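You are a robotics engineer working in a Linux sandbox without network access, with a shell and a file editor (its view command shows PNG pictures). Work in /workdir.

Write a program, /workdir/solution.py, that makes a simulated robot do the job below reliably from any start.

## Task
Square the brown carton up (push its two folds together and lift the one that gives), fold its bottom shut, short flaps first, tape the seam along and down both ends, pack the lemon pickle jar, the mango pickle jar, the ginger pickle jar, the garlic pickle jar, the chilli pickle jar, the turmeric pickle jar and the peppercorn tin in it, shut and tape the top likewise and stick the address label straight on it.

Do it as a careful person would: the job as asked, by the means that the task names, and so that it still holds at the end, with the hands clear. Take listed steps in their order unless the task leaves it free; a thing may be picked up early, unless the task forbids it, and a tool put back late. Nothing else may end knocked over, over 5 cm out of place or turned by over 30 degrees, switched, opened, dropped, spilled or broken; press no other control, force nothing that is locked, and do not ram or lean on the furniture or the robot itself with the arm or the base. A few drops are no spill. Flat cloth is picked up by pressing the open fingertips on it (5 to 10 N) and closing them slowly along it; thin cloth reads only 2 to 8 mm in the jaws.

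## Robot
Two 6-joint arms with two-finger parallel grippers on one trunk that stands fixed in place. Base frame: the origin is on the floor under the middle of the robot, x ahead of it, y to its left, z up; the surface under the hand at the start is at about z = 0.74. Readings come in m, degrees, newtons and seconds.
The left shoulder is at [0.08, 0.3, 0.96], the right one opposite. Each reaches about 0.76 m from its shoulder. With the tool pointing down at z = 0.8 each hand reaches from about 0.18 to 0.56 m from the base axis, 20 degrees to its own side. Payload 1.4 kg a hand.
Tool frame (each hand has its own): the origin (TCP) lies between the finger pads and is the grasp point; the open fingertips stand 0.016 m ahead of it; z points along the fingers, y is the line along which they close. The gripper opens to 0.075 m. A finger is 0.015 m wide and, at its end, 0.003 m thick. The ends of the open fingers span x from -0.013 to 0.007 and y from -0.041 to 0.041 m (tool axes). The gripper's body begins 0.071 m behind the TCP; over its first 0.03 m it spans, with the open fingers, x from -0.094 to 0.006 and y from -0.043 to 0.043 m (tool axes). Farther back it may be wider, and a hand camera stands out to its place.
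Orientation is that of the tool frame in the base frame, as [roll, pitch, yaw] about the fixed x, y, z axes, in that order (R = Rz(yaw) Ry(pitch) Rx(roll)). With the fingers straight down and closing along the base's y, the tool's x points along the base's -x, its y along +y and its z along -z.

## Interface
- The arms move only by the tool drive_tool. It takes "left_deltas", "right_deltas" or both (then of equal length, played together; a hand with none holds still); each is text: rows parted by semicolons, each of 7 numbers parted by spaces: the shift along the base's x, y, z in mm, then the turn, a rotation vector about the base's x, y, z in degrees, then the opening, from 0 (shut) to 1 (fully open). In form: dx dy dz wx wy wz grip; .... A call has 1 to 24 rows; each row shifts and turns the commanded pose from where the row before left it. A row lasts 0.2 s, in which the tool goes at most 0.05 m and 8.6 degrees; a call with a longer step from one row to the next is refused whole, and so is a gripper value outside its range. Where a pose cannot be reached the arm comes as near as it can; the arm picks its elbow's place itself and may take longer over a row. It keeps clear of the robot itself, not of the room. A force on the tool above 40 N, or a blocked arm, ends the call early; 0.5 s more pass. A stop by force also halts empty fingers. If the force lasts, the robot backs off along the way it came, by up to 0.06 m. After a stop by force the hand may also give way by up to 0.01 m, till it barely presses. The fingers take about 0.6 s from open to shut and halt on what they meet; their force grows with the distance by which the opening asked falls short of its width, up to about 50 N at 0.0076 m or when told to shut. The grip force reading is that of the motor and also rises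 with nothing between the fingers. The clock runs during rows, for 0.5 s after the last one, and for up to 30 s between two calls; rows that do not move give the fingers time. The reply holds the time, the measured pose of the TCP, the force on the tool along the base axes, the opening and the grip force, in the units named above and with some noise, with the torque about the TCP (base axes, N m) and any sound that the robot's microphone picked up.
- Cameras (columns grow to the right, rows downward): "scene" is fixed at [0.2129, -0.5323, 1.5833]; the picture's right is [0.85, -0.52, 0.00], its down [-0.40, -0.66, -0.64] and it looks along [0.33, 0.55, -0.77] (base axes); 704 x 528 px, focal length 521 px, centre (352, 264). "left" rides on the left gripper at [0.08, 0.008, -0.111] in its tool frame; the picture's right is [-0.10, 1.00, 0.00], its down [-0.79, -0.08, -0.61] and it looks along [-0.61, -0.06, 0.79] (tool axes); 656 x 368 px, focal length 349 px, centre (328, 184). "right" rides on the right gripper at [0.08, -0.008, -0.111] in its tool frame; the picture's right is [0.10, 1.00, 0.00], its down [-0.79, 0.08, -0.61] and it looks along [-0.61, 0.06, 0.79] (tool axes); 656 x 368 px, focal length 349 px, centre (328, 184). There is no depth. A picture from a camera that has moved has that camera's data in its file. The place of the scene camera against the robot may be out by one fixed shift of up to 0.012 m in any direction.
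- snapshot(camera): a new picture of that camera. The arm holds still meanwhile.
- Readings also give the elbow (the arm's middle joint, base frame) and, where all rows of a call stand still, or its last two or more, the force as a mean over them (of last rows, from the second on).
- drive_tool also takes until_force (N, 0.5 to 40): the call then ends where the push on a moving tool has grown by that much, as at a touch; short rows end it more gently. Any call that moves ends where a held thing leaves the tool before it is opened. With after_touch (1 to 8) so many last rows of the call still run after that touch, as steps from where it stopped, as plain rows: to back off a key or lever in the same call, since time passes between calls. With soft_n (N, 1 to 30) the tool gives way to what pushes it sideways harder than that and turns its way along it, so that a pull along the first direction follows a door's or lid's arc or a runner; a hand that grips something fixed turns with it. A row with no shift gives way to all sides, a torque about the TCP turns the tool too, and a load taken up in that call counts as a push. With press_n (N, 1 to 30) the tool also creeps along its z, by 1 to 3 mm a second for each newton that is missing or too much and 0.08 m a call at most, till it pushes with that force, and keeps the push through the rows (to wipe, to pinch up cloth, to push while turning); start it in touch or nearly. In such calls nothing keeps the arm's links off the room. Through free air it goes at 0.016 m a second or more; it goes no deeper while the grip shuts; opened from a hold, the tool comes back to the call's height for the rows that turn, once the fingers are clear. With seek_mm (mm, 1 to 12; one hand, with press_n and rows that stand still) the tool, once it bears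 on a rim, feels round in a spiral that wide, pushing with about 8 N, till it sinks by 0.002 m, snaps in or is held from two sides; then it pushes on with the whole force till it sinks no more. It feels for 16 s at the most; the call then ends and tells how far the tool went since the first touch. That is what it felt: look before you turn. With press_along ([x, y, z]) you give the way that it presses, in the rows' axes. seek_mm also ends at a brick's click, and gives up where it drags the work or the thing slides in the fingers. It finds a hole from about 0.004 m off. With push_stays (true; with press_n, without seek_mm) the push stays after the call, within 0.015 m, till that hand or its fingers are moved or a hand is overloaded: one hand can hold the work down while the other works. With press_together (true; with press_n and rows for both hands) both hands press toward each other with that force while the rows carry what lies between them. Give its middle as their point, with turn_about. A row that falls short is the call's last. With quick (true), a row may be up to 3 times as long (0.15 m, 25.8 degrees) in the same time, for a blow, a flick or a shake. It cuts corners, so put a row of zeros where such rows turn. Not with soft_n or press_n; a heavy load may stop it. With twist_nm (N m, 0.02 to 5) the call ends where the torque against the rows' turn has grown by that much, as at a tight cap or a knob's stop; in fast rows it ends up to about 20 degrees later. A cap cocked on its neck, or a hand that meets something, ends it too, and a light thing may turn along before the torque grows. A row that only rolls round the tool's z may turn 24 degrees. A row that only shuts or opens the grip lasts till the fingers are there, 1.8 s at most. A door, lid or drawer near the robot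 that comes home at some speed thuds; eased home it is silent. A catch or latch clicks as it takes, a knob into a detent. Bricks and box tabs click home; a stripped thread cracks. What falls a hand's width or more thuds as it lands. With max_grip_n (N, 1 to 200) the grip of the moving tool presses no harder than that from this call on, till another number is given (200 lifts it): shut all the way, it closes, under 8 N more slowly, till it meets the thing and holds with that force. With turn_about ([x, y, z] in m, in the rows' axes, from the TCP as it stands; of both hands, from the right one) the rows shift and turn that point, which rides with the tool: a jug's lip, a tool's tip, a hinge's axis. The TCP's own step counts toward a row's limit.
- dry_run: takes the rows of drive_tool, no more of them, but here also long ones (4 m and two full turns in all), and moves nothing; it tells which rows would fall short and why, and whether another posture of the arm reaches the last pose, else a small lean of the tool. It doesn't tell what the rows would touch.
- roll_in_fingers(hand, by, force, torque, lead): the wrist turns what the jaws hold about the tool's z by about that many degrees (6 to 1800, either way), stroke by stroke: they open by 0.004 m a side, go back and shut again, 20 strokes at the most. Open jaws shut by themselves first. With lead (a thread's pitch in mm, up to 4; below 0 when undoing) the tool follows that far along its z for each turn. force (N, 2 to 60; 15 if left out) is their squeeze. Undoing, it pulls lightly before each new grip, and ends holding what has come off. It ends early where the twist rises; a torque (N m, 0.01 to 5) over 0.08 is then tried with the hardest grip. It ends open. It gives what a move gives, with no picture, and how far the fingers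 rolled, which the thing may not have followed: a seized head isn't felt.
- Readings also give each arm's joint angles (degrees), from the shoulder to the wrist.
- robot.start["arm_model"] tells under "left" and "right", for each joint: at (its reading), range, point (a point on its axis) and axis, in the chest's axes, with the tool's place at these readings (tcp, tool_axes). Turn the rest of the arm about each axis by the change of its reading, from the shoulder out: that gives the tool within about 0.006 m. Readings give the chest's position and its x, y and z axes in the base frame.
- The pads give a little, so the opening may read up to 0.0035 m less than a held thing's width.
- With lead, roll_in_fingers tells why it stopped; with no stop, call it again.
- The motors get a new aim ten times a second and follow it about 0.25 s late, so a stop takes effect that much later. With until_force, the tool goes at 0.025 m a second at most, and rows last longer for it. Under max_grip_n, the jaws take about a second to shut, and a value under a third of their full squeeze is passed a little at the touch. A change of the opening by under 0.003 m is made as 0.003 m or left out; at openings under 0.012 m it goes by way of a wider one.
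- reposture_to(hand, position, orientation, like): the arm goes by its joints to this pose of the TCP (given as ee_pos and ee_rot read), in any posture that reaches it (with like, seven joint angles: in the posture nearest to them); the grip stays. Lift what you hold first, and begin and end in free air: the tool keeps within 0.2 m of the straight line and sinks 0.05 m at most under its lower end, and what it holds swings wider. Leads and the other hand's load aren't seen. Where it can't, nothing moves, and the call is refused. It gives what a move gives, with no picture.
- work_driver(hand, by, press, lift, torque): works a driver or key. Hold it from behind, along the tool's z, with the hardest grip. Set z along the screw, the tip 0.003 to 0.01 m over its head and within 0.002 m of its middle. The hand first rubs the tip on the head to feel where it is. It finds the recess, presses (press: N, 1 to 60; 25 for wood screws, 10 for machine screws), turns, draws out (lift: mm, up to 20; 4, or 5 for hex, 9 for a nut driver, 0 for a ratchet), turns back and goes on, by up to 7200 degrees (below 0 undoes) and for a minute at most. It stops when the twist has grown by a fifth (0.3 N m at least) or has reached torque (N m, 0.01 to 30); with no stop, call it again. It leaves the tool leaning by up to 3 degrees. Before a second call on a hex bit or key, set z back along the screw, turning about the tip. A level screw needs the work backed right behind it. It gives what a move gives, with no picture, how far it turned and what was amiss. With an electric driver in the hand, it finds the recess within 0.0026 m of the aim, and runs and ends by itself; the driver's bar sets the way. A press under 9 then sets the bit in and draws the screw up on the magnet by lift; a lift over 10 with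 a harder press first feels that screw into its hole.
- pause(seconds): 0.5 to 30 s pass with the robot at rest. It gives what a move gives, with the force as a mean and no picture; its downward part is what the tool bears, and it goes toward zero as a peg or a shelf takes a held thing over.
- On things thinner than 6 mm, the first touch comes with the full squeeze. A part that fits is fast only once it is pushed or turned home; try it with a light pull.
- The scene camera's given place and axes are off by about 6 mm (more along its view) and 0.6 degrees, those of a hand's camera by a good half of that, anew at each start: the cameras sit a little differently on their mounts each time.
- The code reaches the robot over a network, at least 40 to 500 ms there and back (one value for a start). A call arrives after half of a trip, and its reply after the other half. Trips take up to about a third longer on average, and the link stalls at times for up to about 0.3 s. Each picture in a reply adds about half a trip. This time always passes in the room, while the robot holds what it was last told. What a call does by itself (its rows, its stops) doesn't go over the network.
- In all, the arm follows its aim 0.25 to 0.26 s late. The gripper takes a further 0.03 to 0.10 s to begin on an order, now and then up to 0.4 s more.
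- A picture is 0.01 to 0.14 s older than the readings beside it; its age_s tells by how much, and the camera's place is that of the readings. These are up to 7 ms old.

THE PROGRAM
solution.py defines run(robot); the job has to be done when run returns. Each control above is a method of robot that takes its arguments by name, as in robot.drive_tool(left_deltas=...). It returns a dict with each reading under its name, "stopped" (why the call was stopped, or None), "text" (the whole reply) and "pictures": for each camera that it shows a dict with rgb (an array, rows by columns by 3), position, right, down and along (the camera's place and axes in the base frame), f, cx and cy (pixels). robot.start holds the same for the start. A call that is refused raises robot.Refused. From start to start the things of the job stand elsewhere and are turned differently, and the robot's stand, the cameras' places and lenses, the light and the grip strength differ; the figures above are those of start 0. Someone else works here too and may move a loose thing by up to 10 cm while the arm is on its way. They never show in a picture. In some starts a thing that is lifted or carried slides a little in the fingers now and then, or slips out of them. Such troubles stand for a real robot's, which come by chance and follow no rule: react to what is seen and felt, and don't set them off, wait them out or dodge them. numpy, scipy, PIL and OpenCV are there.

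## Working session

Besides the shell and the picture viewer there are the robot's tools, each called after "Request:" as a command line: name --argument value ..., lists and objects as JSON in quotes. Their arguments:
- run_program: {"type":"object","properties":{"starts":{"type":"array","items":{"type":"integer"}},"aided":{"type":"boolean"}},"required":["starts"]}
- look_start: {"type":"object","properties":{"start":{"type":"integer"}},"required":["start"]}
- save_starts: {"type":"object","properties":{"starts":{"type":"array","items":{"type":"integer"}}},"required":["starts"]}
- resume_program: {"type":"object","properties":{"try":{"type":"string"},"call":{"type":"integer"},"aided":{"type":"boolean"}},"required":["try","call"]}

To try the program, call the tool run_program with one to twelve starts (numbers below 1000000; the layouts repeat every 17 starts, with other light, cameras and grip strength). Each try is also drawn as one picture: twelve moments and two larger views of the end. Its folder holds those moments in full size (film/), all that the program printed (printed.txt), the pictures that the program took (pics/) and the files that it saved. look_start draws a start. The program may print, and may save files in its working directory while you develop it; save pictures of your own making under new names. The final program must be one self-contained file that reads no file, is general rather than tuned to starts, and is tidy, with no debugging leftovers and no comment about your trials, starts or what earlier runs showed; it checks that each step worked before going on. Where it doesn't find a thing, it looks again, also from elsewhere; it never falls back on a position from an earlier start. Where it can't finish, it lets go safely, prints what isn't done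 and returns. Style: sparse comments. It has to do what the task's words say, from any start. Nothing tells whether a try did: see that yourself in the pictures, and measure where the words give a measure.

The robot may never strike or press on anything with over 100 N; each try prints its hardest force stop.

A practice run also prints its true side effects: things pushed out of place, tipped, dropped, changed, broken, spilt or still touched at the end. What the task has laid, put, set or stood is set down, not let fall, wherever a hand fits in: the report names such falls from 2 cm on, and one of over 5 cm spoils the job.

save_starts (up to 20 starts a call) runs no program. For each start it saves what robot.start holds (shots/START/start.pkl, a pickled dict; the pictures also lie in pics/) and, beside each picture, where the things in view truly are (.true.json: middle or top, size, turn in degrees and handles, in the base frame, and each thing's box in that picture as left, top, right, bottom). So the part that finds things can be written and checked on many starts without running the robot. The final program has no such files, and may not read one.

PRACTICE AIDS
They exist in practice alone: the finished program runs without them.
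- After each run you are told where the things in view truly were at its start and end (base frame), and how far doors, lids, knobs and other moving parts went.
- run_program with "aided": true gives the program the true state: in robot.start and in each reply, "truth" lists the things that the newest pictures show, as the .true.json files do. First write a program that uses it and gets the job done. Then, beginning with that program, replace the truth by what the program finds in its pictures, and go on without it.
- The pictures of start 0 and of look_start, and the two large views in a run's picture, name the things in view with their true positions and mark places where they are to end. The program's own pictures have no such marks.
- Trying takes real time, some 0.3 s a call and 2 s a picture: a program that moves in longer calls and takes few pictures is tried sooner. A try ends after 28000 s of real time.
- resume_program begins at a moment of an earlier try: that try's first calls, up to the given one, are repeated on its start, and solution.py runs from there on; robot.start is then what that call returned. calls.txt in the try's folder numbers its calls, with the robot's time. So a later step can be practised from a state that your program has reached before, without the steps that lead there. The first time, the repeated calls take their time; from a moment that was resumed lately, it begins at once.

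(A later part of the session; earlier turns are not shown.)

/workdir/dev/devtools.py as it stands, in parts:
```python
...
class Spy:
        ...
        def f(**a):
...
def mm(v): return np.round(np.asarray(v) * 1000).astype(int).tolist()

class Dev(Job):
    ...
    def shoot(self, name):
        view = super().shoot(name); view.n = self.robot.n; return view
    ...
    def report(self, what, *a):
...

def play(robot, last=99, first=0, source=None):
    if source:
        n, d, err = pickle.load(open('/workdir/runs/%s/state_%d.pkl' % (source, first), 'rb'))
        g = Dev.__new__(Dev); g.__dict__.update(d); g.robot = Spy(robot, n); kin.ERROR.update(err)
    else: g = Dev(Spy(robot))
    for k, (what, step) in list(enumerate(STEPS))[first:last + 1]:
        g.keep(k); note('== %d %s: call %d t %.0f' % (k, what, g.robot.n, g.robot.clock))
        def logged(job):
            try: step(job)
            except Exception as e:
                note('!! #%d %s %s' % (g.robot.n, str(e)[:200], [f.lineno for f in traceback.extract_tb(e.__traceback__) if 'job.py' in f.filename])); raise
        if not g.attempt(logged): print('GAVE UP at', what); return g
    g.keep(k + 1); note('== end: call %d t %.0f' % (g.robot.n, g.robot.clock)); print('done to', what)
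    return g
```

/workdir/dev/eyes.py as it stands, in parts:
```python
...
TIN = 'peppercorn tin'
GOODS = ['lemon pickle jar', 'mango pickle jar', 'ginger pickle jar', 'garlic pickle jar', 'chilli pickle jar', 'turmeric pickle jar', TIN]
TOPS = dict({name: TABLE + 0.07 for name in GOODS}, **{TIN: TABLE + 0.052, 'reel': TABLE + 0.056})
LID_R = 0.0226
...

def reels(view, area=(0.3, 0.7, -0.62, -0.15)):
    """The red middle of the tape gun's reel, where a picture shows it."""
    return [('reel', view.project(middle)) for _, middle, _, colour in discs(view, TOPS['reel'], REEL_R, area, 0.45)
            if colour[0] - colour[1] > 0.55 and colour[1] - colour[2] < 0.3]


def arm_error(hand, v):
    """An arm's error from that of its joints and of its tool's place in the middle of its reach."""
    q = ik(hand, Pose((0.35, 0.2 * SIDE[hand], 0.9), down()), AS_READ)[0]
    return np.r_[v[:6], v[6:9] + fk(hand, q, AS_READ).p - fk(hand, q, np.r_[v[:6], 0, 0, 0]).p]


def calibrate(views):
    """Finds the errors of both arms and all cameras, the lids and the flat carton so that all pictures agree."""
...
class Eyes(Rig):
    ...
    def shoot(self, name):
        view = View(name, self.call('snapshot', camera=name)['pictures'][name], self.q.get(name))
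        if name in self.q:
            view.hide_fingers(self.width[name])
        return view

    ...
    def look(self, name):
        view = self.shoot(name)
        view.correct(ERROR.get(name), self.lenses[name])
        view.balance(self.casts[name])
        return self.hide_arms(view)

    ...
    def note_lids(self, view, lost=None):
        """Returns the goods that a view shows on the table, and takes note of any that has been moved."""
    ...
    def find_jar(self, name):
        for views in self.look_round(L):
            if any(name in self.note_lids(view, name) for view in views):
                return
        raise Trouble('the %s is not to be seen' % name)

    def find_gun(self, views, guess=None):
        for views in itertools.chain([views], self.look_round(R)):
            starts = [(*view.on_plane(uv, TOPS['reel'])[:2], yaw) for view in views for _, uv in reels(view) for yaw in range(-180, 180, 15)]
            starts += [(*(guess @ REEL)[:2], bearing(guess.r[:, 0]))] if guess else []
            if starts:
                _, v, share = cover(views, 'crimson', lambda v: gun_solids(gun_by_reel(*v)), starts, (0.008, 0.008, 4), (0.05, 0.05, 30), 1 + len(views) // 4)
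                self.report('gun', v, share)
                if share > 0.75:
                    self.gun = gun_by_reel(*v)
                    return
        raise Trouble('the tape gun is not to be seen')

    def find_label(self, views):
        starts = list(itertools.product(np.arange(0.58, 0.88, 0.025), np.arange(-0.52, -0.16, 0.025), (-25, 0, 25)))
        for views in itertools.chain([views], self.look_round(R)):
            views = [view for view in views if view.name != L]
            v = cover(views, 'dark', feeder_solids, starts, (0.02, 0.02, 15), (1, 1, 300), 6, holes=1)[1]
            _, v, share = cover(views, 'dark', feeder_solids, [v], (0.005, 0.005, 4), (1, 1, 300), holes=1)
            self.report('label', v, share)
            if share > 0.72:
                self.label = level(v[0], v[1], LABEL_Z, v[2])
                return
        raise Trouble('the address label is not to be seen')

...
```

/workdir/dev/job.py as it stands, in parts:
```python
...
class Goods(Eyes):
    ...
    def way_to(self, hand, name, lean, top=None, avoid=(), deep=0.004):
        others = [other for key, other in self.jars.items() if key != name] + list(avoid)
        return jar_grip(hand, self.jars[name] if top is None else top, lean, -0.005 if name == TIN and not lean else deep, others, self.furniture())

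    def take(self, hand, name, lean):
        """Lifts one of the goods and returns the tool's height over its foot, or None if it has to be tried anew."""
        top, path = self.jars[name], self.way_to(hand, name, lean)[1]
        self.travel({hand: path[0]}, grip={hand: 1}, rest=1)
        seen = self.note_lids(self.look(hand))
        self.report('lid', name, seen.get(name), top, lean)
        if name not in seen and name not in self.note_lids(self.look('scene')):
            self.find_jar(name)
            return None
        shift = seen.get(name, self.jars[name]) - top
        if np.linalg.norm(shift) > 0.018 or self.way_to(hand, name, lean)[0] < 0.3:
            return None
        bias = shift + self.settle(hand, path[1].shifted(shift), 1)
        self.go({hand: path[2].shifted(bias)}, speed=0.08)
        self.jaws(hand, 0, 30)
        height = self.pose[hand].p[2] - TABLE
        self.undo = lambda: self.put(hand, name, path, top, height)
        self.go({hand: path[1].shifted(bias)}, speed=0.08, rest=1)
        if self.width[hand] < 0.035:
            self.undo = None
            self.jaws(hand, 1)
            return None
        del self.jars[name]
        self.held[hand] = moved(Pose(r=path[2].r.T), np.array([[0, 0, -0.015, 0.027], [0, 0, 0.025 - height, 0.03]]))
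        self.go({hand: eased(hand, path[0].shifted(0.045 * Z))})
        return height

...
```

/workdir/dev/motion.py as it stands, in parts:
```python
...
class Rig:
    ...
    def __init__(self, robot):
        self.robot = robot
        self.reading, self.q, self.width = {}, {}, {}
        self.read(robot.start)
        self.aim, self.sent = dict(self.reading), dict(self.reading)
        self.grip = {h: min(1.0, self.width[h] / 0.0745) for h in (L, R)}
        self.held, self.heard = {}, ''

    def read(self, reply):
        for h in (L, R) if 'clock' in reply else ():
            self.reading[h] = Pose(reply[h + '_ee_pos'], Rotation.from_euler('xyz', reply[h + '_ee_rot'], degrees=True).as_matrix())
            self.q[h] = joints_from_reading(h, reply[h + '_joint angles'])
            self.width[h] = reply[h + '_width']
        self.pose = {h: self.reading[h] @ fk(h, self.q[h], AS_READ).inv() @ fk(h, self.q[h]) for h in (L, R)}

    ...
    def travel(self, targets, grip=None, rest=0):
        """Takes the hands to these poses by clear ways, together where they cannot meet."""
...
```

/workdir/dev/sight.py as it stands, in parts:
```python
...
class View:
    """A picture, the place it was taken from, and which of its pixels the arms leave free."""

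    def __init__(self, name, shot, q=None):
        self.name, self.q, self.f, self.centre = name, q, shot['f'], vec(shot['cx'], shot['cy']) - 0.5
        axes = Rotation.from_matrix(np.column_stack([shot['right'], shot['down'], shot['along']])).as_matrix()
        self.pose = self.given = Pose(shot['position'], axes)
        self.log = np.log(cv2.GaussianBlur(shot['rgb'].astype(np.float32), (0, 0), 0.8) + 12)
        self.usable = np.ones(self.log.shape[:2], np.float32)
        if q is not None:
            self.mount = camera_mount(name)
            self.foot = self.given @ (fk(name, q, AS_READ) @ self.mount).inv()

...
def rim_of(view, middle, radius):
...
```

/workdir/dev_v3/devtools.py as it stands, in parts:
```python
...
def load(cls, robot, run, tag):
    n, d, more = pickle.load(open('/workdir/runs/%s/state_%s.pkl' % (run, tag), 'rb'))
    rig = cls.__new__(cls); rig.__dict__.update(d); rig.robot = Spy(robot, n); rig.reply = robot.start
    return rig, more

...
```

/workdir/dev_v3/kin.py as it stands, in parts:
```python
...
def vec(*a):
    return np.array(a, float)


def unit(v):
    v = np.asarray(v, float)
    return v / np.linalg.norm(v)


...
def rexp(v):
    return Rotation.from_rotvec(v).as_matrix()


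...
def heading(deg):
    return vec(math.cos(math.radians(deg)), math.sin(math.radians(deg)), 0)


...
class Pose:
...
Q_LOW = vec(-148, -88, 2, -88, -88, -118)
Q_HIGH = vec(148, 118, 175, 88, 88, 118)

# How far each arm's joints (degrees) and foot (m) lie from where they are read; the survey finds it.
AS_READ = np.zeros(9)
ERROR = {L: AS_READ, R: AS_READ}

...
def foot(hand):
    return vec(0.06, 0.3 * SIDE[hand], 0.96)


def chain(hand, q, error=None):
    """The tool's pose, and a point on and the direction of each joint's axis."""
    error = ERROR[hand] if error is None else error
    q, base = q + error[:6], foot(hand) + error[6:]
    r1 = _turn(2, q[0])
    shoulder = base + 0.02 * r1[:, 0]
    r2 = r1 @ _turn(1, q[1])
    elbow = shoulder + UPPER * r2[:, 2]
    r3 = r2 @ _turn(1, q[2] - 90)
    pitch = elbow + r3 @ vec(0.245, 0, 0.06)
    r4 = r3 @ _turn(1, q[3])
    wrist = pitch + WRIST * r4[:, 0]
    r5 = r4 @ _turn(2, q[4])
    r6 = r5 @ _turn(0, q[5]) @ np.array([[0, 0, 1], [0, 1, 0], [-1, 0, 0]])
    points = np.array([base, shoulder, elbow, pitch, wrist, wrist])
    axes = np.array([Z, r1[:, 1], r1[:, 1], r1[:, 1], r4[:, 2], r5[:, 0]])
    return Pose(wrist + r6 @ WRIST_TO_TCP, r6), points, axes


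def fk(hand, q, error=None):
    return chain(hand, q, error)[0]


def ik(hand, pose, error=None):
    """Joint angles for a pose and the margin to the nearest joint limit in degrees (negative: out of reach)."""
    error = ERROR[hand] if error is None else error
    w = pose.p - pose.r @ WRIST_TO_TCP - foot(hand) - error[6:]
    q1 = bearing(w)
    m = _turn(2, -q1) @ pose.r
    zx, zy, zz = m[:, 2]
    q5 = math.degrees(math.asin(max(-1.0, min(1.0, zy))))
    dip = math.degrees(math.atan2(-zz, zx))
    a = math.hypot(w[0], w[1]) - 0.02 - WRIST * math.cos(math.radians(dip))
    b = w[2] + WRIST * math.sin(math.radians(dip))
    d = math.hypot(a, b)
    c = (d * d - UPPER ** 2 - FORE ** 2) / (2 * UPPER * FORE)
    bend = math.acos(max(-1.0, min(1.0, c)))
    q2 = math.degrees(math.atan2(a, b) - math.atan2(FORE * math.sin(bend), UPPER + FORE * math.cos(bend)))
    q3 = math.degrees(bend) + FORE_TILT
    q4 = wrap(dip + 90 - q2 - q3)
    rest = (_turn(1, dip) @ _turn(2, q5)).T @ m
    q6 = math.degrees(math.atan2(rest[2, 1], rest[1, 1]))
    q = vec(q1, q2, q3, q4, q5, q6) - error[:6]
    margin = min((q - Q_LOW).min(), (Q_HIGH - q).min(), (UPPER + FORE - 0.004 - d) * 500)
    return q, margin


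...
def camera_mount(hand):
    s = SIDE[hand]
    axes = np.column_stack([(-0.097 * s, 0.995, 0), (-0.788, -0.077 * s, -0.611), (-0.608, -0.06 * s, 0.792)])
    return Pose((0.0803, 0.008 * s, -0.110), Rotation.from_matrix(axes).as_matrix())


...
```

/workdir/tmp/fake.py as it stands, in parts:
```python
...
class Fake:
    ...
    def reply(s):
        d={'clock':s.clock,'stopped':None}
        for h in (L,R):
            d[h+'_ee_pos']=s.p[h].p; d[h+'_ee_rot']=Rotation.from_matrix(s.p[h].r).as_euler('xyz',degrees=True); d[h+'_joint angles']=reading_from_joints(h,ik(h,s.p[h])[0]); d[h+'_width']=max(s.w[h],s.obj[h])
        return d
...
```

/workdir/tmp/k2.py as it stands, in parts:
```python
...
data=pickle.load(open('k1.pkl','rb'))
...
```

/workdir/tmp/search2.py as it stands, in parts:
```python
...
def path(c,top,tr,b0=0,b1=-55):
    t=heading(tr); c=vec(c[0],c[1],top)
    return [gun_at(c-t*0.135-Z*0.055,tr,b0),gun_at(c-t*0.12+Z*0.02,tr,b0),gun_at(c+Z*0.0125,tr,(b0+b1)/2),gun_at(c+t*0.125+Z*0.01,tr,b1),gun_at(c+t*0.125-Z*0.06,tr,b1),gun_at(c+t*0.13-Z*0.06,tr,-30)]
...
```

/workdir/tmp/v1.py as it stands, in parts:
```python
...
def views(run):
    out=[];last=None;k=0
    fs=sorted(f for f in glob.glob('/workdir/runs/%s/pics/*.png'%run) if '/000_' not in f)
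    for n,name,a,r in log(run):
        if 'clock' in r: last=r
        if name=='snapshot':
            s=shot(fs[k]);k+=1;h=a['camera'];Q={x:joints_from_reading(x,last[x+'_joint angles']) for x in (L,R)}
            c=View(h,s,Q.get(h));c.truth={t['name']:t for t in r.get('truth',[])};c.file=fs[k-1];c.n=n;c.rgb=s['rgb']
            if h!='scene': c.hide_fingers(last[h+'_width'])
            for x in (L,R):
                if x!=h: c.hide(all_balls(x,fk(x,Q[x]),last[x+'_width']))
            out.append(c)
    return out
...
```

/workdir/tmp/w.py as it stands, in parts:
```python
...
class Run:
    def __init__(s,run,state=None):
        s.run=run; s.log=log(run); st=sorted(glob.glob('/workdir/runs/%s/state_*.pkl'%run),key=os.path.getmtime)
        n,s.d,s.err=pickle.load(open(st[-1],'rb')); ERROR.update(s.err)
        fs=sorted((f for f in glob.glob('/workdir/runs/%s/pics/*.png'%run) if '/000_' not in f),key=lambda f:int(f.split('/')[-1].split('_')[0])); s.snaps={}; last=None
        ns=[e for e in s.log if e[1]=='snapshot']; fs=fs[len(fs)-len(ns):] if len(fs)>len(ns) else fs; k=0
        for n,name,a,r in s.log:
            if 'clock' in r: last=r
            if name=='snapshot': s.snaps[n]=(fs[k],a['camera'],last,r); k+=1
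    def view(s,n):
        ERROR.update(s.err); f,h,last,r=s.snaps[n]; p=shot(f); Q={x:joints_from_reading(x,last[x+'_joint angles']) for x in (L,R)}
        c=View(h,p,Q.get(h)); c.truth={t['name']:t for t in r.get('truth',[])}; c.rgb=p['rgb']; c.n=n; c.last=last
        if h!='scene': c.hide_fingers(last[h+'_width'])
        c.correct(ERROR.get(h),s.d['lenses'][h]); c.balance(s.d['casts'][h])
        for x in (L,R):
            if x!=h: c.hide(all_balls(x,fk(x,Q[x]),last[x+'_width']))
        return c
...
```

```bash
cd /workdir/tmp; cat > k5.py <<'E'
from k2 import *
import eyes, sight, kin, v1, copy
from multiprocessing import Pool
def sagf(q): return vec(0,0.4*math.sin(math.radians(q[1]))-0.25,0,0.75*math.cos(math.radians(q[1]+q[2]+q[3]-90)),0.6*math.sin(math.radians(q[1]+q[2]+q[3]-90))*0,0)
def extra(q,prev,mode):
    e=np.zeros(6)
    if 's' in mode: e+=sagf(q)
    if 'b' in mode: e-=vec(0.155,0.06,0.03,0.03,0.07,0.06)*np.tanh(prev/0.3)
    return e
import k1prev
def one(a):
    s,mode=a
    r=Run('080_start%d'%s); ns=sorted(r.snaps)[:11]; vs=[r.view(n) for n in ns]; k1prev.prevs(r.log,vs)
    ERROR.update({L:AS_READ,R:AS_READ})
    for v in vs:
        if v.q is not None: v.q=v.q+extra(v.q,v.prev,mode)
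    errors,lenses,spots,place=calibrate(vs)
    out=[]
    T={n:t for v in vs for n,t in v.truth.items()}
    sp=np.array([(spots[n]-T[n]['centre'])[:2] for n in GOODS if n in spots and n in T])
    hov=[]
    for x in data['80_%d'%s]:
        if x['n']<=ns[-1]: continue
        h=x['hand']; cam=x['foot']@fk(h,x['q']+extra(x['q'],x['prev'],mode),errors[h])@camera_mount(h)@Pose(lenses[h][:3],rexp(lenses[h][3:]))
        for top,uv in x['pts']:
            if np.linalg.norm(top-cam.p)<0.26:
                ray=cam.r@np.r_[(uv-x['c'])/x['f'],1]; p=cam.p+ray*(top[2]-cam.p[2])/ray[2]; u=unit(ray*vec(1,1,0)); hov.append(((p-top)@u,(p-top)@np.cross(Z,u)))
    return '%2d %-3s spots %s max %.1f | L %s %s | R %s %s | hover %s'%(s,mode,mm(sp.mean(0)),np.abs(sp).max()*1e3,np.round(errors[L][:4],1),mm(errors[L][6:]),np.round(errors[R][:4],1),mm(errors[R][6:]),mm(np.mean(hov,0)) if hov else None)
if __name__=='__main__':
    with Pool(2) as p:
        for r in p.imap(one,[(s,m) for s in (0,3,7,9,13,16) for m in ('','s','sb')]): print(r,flush=True)
E
cat > k1prev.py <<'E'
from w import *
def prevs(lg,vs):
    for v in vs:
        if v.q is None: continue
        rows=[a[v.name+'_deltas'] for n,name,a,r in lg if n<v.n and v.name+'_deltas' in a][-1]
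        rows=[np.array(x.split(),float) for x in rows.split(';')]; rows=[x for x in rows if np.abs(x[:6]).max()>0.01]
        p=fk(v.name,v.q,AS_READ); x=rows[-1] if rows else np.zeros(7)
        v.prev=v.q-ik(v.name,Pose(p.p-x[:3]/1000,rexp(-np.radians(x[3:6]))@p.r),AS_READ)[0]
E
time OMP_NUM_THREADS=1 python k5.py
```

```text
 0     spots [-2, -3] max 5.2 | L [-0.6 -0.9 -0.5  3.6] [11, -4, -8] | R [ 0.4  0.3  0.4 -1.2] [-2, -1, 1] | hover [0, -3]
 0 s   spots [-2, -4] max 5.5 | L [-0.7 -0.6  0.3  2.6] [10, -4, -4] | R [ 0.7  0.1 -0.2 -0.8] [-3, -1, -4] | hover [-2, -3]
 0 sb  spots [-2, -2] max 3.4 | L [-0.4 -0.6  0.3  2.5] [10, -4, -4] | R [ 0.2  0.2  1.1 -1.9] [-1, -2, 3] | hover [-1, -1]
 3     spots [-1, 1] max 2.3 | L [ 0.2 -1.3 -0.2  3.8] [14, 5, -11] | R [ 0.3 -0.  -0.1  3.7] [15, 3, -1] | hover [5, -2]
 3 s   spots [0, 1] max 2.1 | L [ 0.2 -1.   0.6  2.9] [14, 5, -7] | R [ 0.2 -0.   0.1  3.3] [14, 2, 0] | hover [2, -2]
 3 sb  spots [0, 0] max 2.5 | L [ 0.4 -0.7  0.6  2.5] [13, 5, -5] | R [0.1 0.1 0.2 3.2] [15, 3, 0] | hover [1, 0]
 7     spots [0, 3] max 5.9 | L [-0.3 -0.7 -0.  -1.3] [-5, 1, -1] | R [ 0.2  0.2 -0.3  2.9] [9, 3, 0] | hover [6, 0]
 7 s   spots [0, 3] max 6.1 | L [-0.3 -0.3  0.5 -2. ] [-5, 1, 3] | R [ 0.2  0.1 -0.   2.4] [9, 2, 0] | hover [3, 1]
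 7 sb  spots [0, 3] max 6.0 | L [-0.2 -0.1  0.5 -2.4] [-6, 1, 5] | R [0.1 0.  0.3 2.2] [10, 2, 1] | hover [2, 3]
 9     spots [-2, -2] max 3.1 | L [-0.8 -0.5 -0.5  4.9] [18, -1, -9] | R [ 0.8 -0.2 -0.4  0.1] [-2, -3, 0] | hover [5, -5]
 9 s   spots [-2, -3] max 3.8 | L [-0.7 -0.2  0.2  4. ] [18, -1, -4] | R [ 0.7 -0.2 -0.2 -0.3] [-2, -4, 0] | hover [3, -4]
 9 sb  spots [-2, -3] max 4.1 | L [-0.6 -0.   0.3  3.6] [17, 0, -3] | R [ 0.6 -0.1  0.2 -0.5] [-1, -4, 1] | hover [2, -2]
13     spots [-3, 1] max 3.7 | L [-0.4 -0.4 -0.5  2.9] [7, -2, -5] | R [ 0.4 -0.4  0.2  1.9] [11, -5, -1] | hover [2, -3]
13 s   spots [-2, 1] max 3.0 | L [-0.4 -0.2  0.3  1.9] [7, -2, -1] | R [ 0.4 -0.4  0.3  1.6] [10, -6, -1] | hover [-2, -2]
13 sb  spots [-2, 0] max 3.3 | L [-0.3  0.1  0.4  1.5] [6, -1, 1] | R [ 0.2 -0.2  0.6  1.4] [11, -6, 0] | hover [-3, -1]
16     spots [0, 0] max 2.4 | L [ 0.  -0.7 -0.   1.3] [6, 6, -3] | R [ 0.4  0.3 -0.4 -0.1] [-3, -1, 5] | hover [5, 0]
16 s   spots [1, 0] max 2.4 | L [ 0.1 -0.4  0.7  0.3] [6, 6, 2] | R [ 0.3  0.3  0.1 -0.8] [-3, -2, 6] | hover [4, 1]
16 sb  spots [1, 0] max 3.7 | L [ 0.2 -0.2  0.7 -0. ] [5, 7, 2] | R [ 0.2  0.3  0.2 -0.7] [-2, -2, 6] | hover [2, 1]
real	0m26.762s
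user	0m50.695s
sys	0m1.527s
```

```bash
cd /workdir/dev; python - <<'E'
import re
def sub(f,a,b,n=1):
    s=open(f).read(); assert s.count(a)>=1,(f,a); open(f,'w').write(s.replace(a,b) if n==0 else s.replace(a,b,n))
sub('kin.py','''# How far each arm's joints (degrees) and foot (m) lie from where they are read; the survey finds it.
AS_READ = np.zeros(9)
''','''# How far each arm's joints (degrees) and foot (m) lie from where they are read, and whether it sags; the survey finds it.
AS_READ = np.zeros(10)
''')
sub('kin.py','''Q_HIGH = vec(148, 118, 175, 88, 88, 118)
''','''Q_HIGH = vec(148, 118, 175, 88, 88, 118)
BACKLASH = vec(0.155, 0.06, 0.03, 0.03, 0.07, 0.06)
''')
sub('kin.py','''def chain(hand, q, error=None):''','''def offsets(q, error):
    sag = vec(0, 0.4 * math.sin(math.radians(q[1])) - 0.25, 0, 0.75 * math.sin(math.radians(q[1] + q[2] + q[3])), 0, 0)
    return error[:6] + error[9] * sag


def chain(hand, q, error=None):''')
sub('kin.py','q, base = q + error[:6], foot(hand) + error[6:]','q, base = q + offsets(q, error), foot(hand) + error[6:9]')
sub('kin.py','foot(hand) - error[6:]','foot(hand) - error[6:9]')
sub('kin.py','''    q = vec(q1, q2, q3, q4, q5, q6) - error[:6]
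''','''    q = vec(q1, q2, q3, q4, q5, q6)
    q = q - offsets(q - error[:6], error)
''')
sub('eyes.py','fk(hand, q, np.r_[v[:6], 0, 0, 0]).p]','fk(hand, q, np.r_[v[:6], 0, 0, 0, 0]).p, 1]')
sub('motion.py','''        self.reading, self.q, self.width = {}, {}, {}
''','''        self.reading, self.q, self.joints, self.width = {}, {}, {}, {}
''')
sub('motion.py','''            self.width[h] = reply[h + '_width']
''','''            self.joints[h] = np.clip(self.joints.get(h, self.q[h]), self.q[h] - BACKLASH, self.q[h] + BACKLASH)
            self.width[h] = reply[h + '_width']
''')
sub('motion.py','@ fk(h, self.q[h]) for h','@ fk(h, self.joints[h]) for h')
sub('sight.py','''    def __init__(self, name, shot, q=None):
        self.name, self.q, self.f, self.centre = name, q,''','''    def __init__(self, name, shot, read=None, joints=None):
        self.name, self.q, self.f, self.centre = name, joints,''')
sub('sight.py','''        if q is not None:
            self.mount = camera_mount(name)
            self.foot = self.given @ (fk(name, q, AS_READ)''','''        if joints is not None:
            self.mount = camera_mount(name)
            self.foot = self.given @ (fk(name, read, AS_READ)''')
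sub('eyes.py',"['pictures'][name], self.q.get(name))","['pictures'][name], self.q.get(name), self.joints.get(name))")
sub('eyes.py','''def reels(view''','''def lid_near(view, name, top):
    """The middle of a lid that a close picture shows about where it is expected."""
    radius = 0.0205 if name == TIN else LID_R
    rims = [rim_of(view, top + d, radius) for d in [0 * X] + [0.009 * heading(a) for a in range(0, 360, 60)]]
    rims = [rim for rim in rims if rim[0] > 0.5 and 0.88 < rim[2] / radius < 1.12]
    return max(rims, key=lambda rim: rim[0])[1] if rims else None


def reels(view''')
sub('job.py','''        seen = self.note_lids(self.look(hand))
        self.report('lid', name, seen.get(name), top, lean)
        if name not in seen and name not in self.note_lids(self.look('scene')):
            self.find_jar(name)
            return None
        shift = seen.get(name, self.jars[name]) - top
        if np.linalg.norm(shift) > 0.018 or self.way_to(hand, name, lean)[0] < 0.3:
            return None
''','''        view = self.look(hand)
        seen = lid_near(view, name, top)
        self.report('lid', name, seen, top, lean)
        if name not in self.note_lids(view) and seen is None and name not in self.note_lids(self.look('scene')):
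            self.find_jar(name)
            self.travel({hand: path[0]}, grip={hand: 1})
        shift = (self.jars[name] if seen is None else seen) - top
        if np.linalg.norm(shift) > 0.018 or self.way_to(hand, name, lean)[0] < 0.3:
            return None
''')
sub('eyes.py','share > 0.75','share > 0.7'); sub('eyes.py','share > 0.72','share > 0.67')
sub('devtools.py','''def play(robot, last=99, first=0, source=None):''','''class Abort(BaseException): pass

def play(robot, last=99, first=0, source=None, troubles=0):
    try: return _play(robot, last, first, source, troubles)
    except Abort: print('ABORTED')

def _play(robot, last, first, source, troubles):
    count = [0]''')
sub('devtools.py',"if 'job.py' in f.filename])); raise","""if 'job.py' in f.filename]))
                count[0] += 1
                if count[0] > troubles:
                    for c in (L, R, 'scene'): job.shoot(c)
                    raise Abort
                raise""")
sub('../tmp/w.py',"c=View(h,p,Q.get(h))","c=View(h,p,Q.get(h),Q.get(h))")
sub('../tmp/w.py',"ERROR.update(s.err); fs","ERROR.update(s.err); fs") if False else None
s=open('../tmp/w.py').read().replace("pickle.load(open(st[-1],'rb')); ERROR","pickle.load(open(st[-1],'rb')); s.err={h:np.r_[e,0][:10] for h,e in s.err.items()}; ERROR"); open('../tmp/w.py','w').write(s)
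sub('../tmp/v1.py',"View(h,s,Q.get(h))","View(h,s,Q.get(h),Q.get(h))")
E
cd ../tmp; cat > h1.py <<'E'
from w import *
for s in (0,3,7,9,13,16):
    r=Run('080_start%d'%s); seen=set()
    for l in open('/workdir/runs/%s/notes.txt'%r.run):
        m=re.match(r'#(\d+) lid (\w+) +lean (\d+)',l)
        if m and (m[2],m[3]) not in seen:
            seen.add((m[2],m[3])); v=r.view(int(m[1])); name=[g for g in GOODS if g.startswith(m[2])][0]; t=v.truth[name]; top=vec(*t['centre'][:2],TOPS[name])
            p=lid_near(v,name,top+vec(.003,-.003,0)); far=[lid_near(v,name,top+0.07*heading(a)) for a in range(0,360,30)]
            tops=[vec(*t['centre'][:2],TOPS[n]) for n,t in v.truth.items() if n in GOODS]
            print(s,m[2],m[3],None if p is None else mm(p-top),'false',[mm(f-top) for f in far if f is not None and min(np.linalg.norm((f-t)[:2]) for t in tops)>0.025])
E
OMP_NUM_THREADS=1 python h1.py
```

```text
0 chilli 36 [4, -4, 0] false []
0 lemon 0 [-1, -3, 0] false []
3 lemon 46 [13, -7, 0] false []
3 ginger 0 [2, -2, 0] false []
7 pepper 36 [9, -10, 0] false []
7 chilli 36 [9, -1, 0] false []
7 turmer 0 [3, 0, 0] false []
9 chilli 36 [8, -8, 0] false []
9 mango 14 [13, -8, 0] false []
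9 ginger 0 [2, -5, 0] false []
9 pepper 54 [12, -14, 0] false []
13 chilli 36 [2, -3, 0] false []
13 ginger 0 [-1, -3, 0] false []
16 chilli 0 [6, -2, 0] false []
16 pepper 54 [13, -15, 0] false []
```

```bash
cd /workdir; cat > solution.py <<'E'
import sys; sys.path.insert(0,'/workdir/dev')
from devtools import *
def run(robot):
    play(robot,5)
E
OMP_NUM_THREADS=1 timeout 300 python tmp/fake.py 0 3
```

```text
multiprocessing.pool.RemoteTraceback: 
"""
Traceback (most recent call last):
  File "/workdir/tmp/fake.py", line 57, in go
    try: getattr(s,step.__name__)()
         ~~~~~~~~~~~~~~~~~~~~~~~~^^
  File "/workdir/dev/job.py", line 154, in square
    self.tidy((before.frame, vec(0.225, 0.13, 1)), (before.frame @ Pose((0.2, -0.035, 0)), vec(0.05, 0.04, 1)))
    ~~~~~~~~~^^^^^^^^^^^^^^^^^^^^^^^^^^^^^^^^^^^^^^^^^^^^^^^^^^^^^^^^^^^^^^^^^^^^^^^^^^^^^^^^^^^^^^^^^^^^^^^^^^
  File "/workdir/dev/job.py", line 92, in tidy
    if not any(self.relocate(name, hands=[hand]) for hand in (L, R) for name in names):
           ~~~^^^^^^^^^^^^^^^^^^^^^^^^^^^^^^^^^^^^^^^^^^^^^^^^^^^^^^^^^^^^^^^^^^^^^^^^
  File "/workdir/dev/job.py", line 92, in <genexpr>
    if not any(self.relocate(name, hands=[hand]) for hand in (L, R) for name in names):
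               ~~~~~~~~~~~~~^^^^^^^^^^^^^^^^^^^^
  File "/workdir/dev/job.py", line 69, in relocate
    height = self.take(hand, name, lean)
  File "/workdir/tmp/fake.py", line 42, in take
    s.robot.obj[hand]=.045; s.moves.append('%s%s%d'%(hand[0].upper()*(hand==R),name[:2],lean)); return super().take(hand,name,lean)
                                                                                                       ~~~~~~~~~~~~^^^^^^^^^^^^^^^^
  File "/workdir/dev/job.py", line 16, in take
    seen = lid_near(view, name, top)
  File "/workdir/dev/eyes.py", line 44, in lid_near
    rims = [rim_of(view, top + d, radius) for d in [0 * X] + [0.009 * heading(a) for a in range(0, 360, 60)]]
            ~~~~~~^^^^^^^^^^^^^^^^^^^^^^^
  File "/workdir/dev/sight.py", line 108, in rim_of
    uv = view.project(middle + around[:, None] * radii[:, None])
         ^^^^^^^^^^^^
AttributeError: 'NoneType' object has no attribute 'project'
"""

The above exception was the direct cause of the following exception:

Traceback (most recent call last):
  File "/workdir/tmp/fake.py", line 66, in <module>
    for r in p.imap(go,[int(a) for a in sys.argv[1:]] or range(17)): print(r,flush=True)
             ~~~~~~^^^^^^^^^^^^^^^^^^^^^^^^^^^^^^^^^^^^^^^^^^^^^^^^
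AttributeError: 'NoneType' object has no attribute 'project'
```

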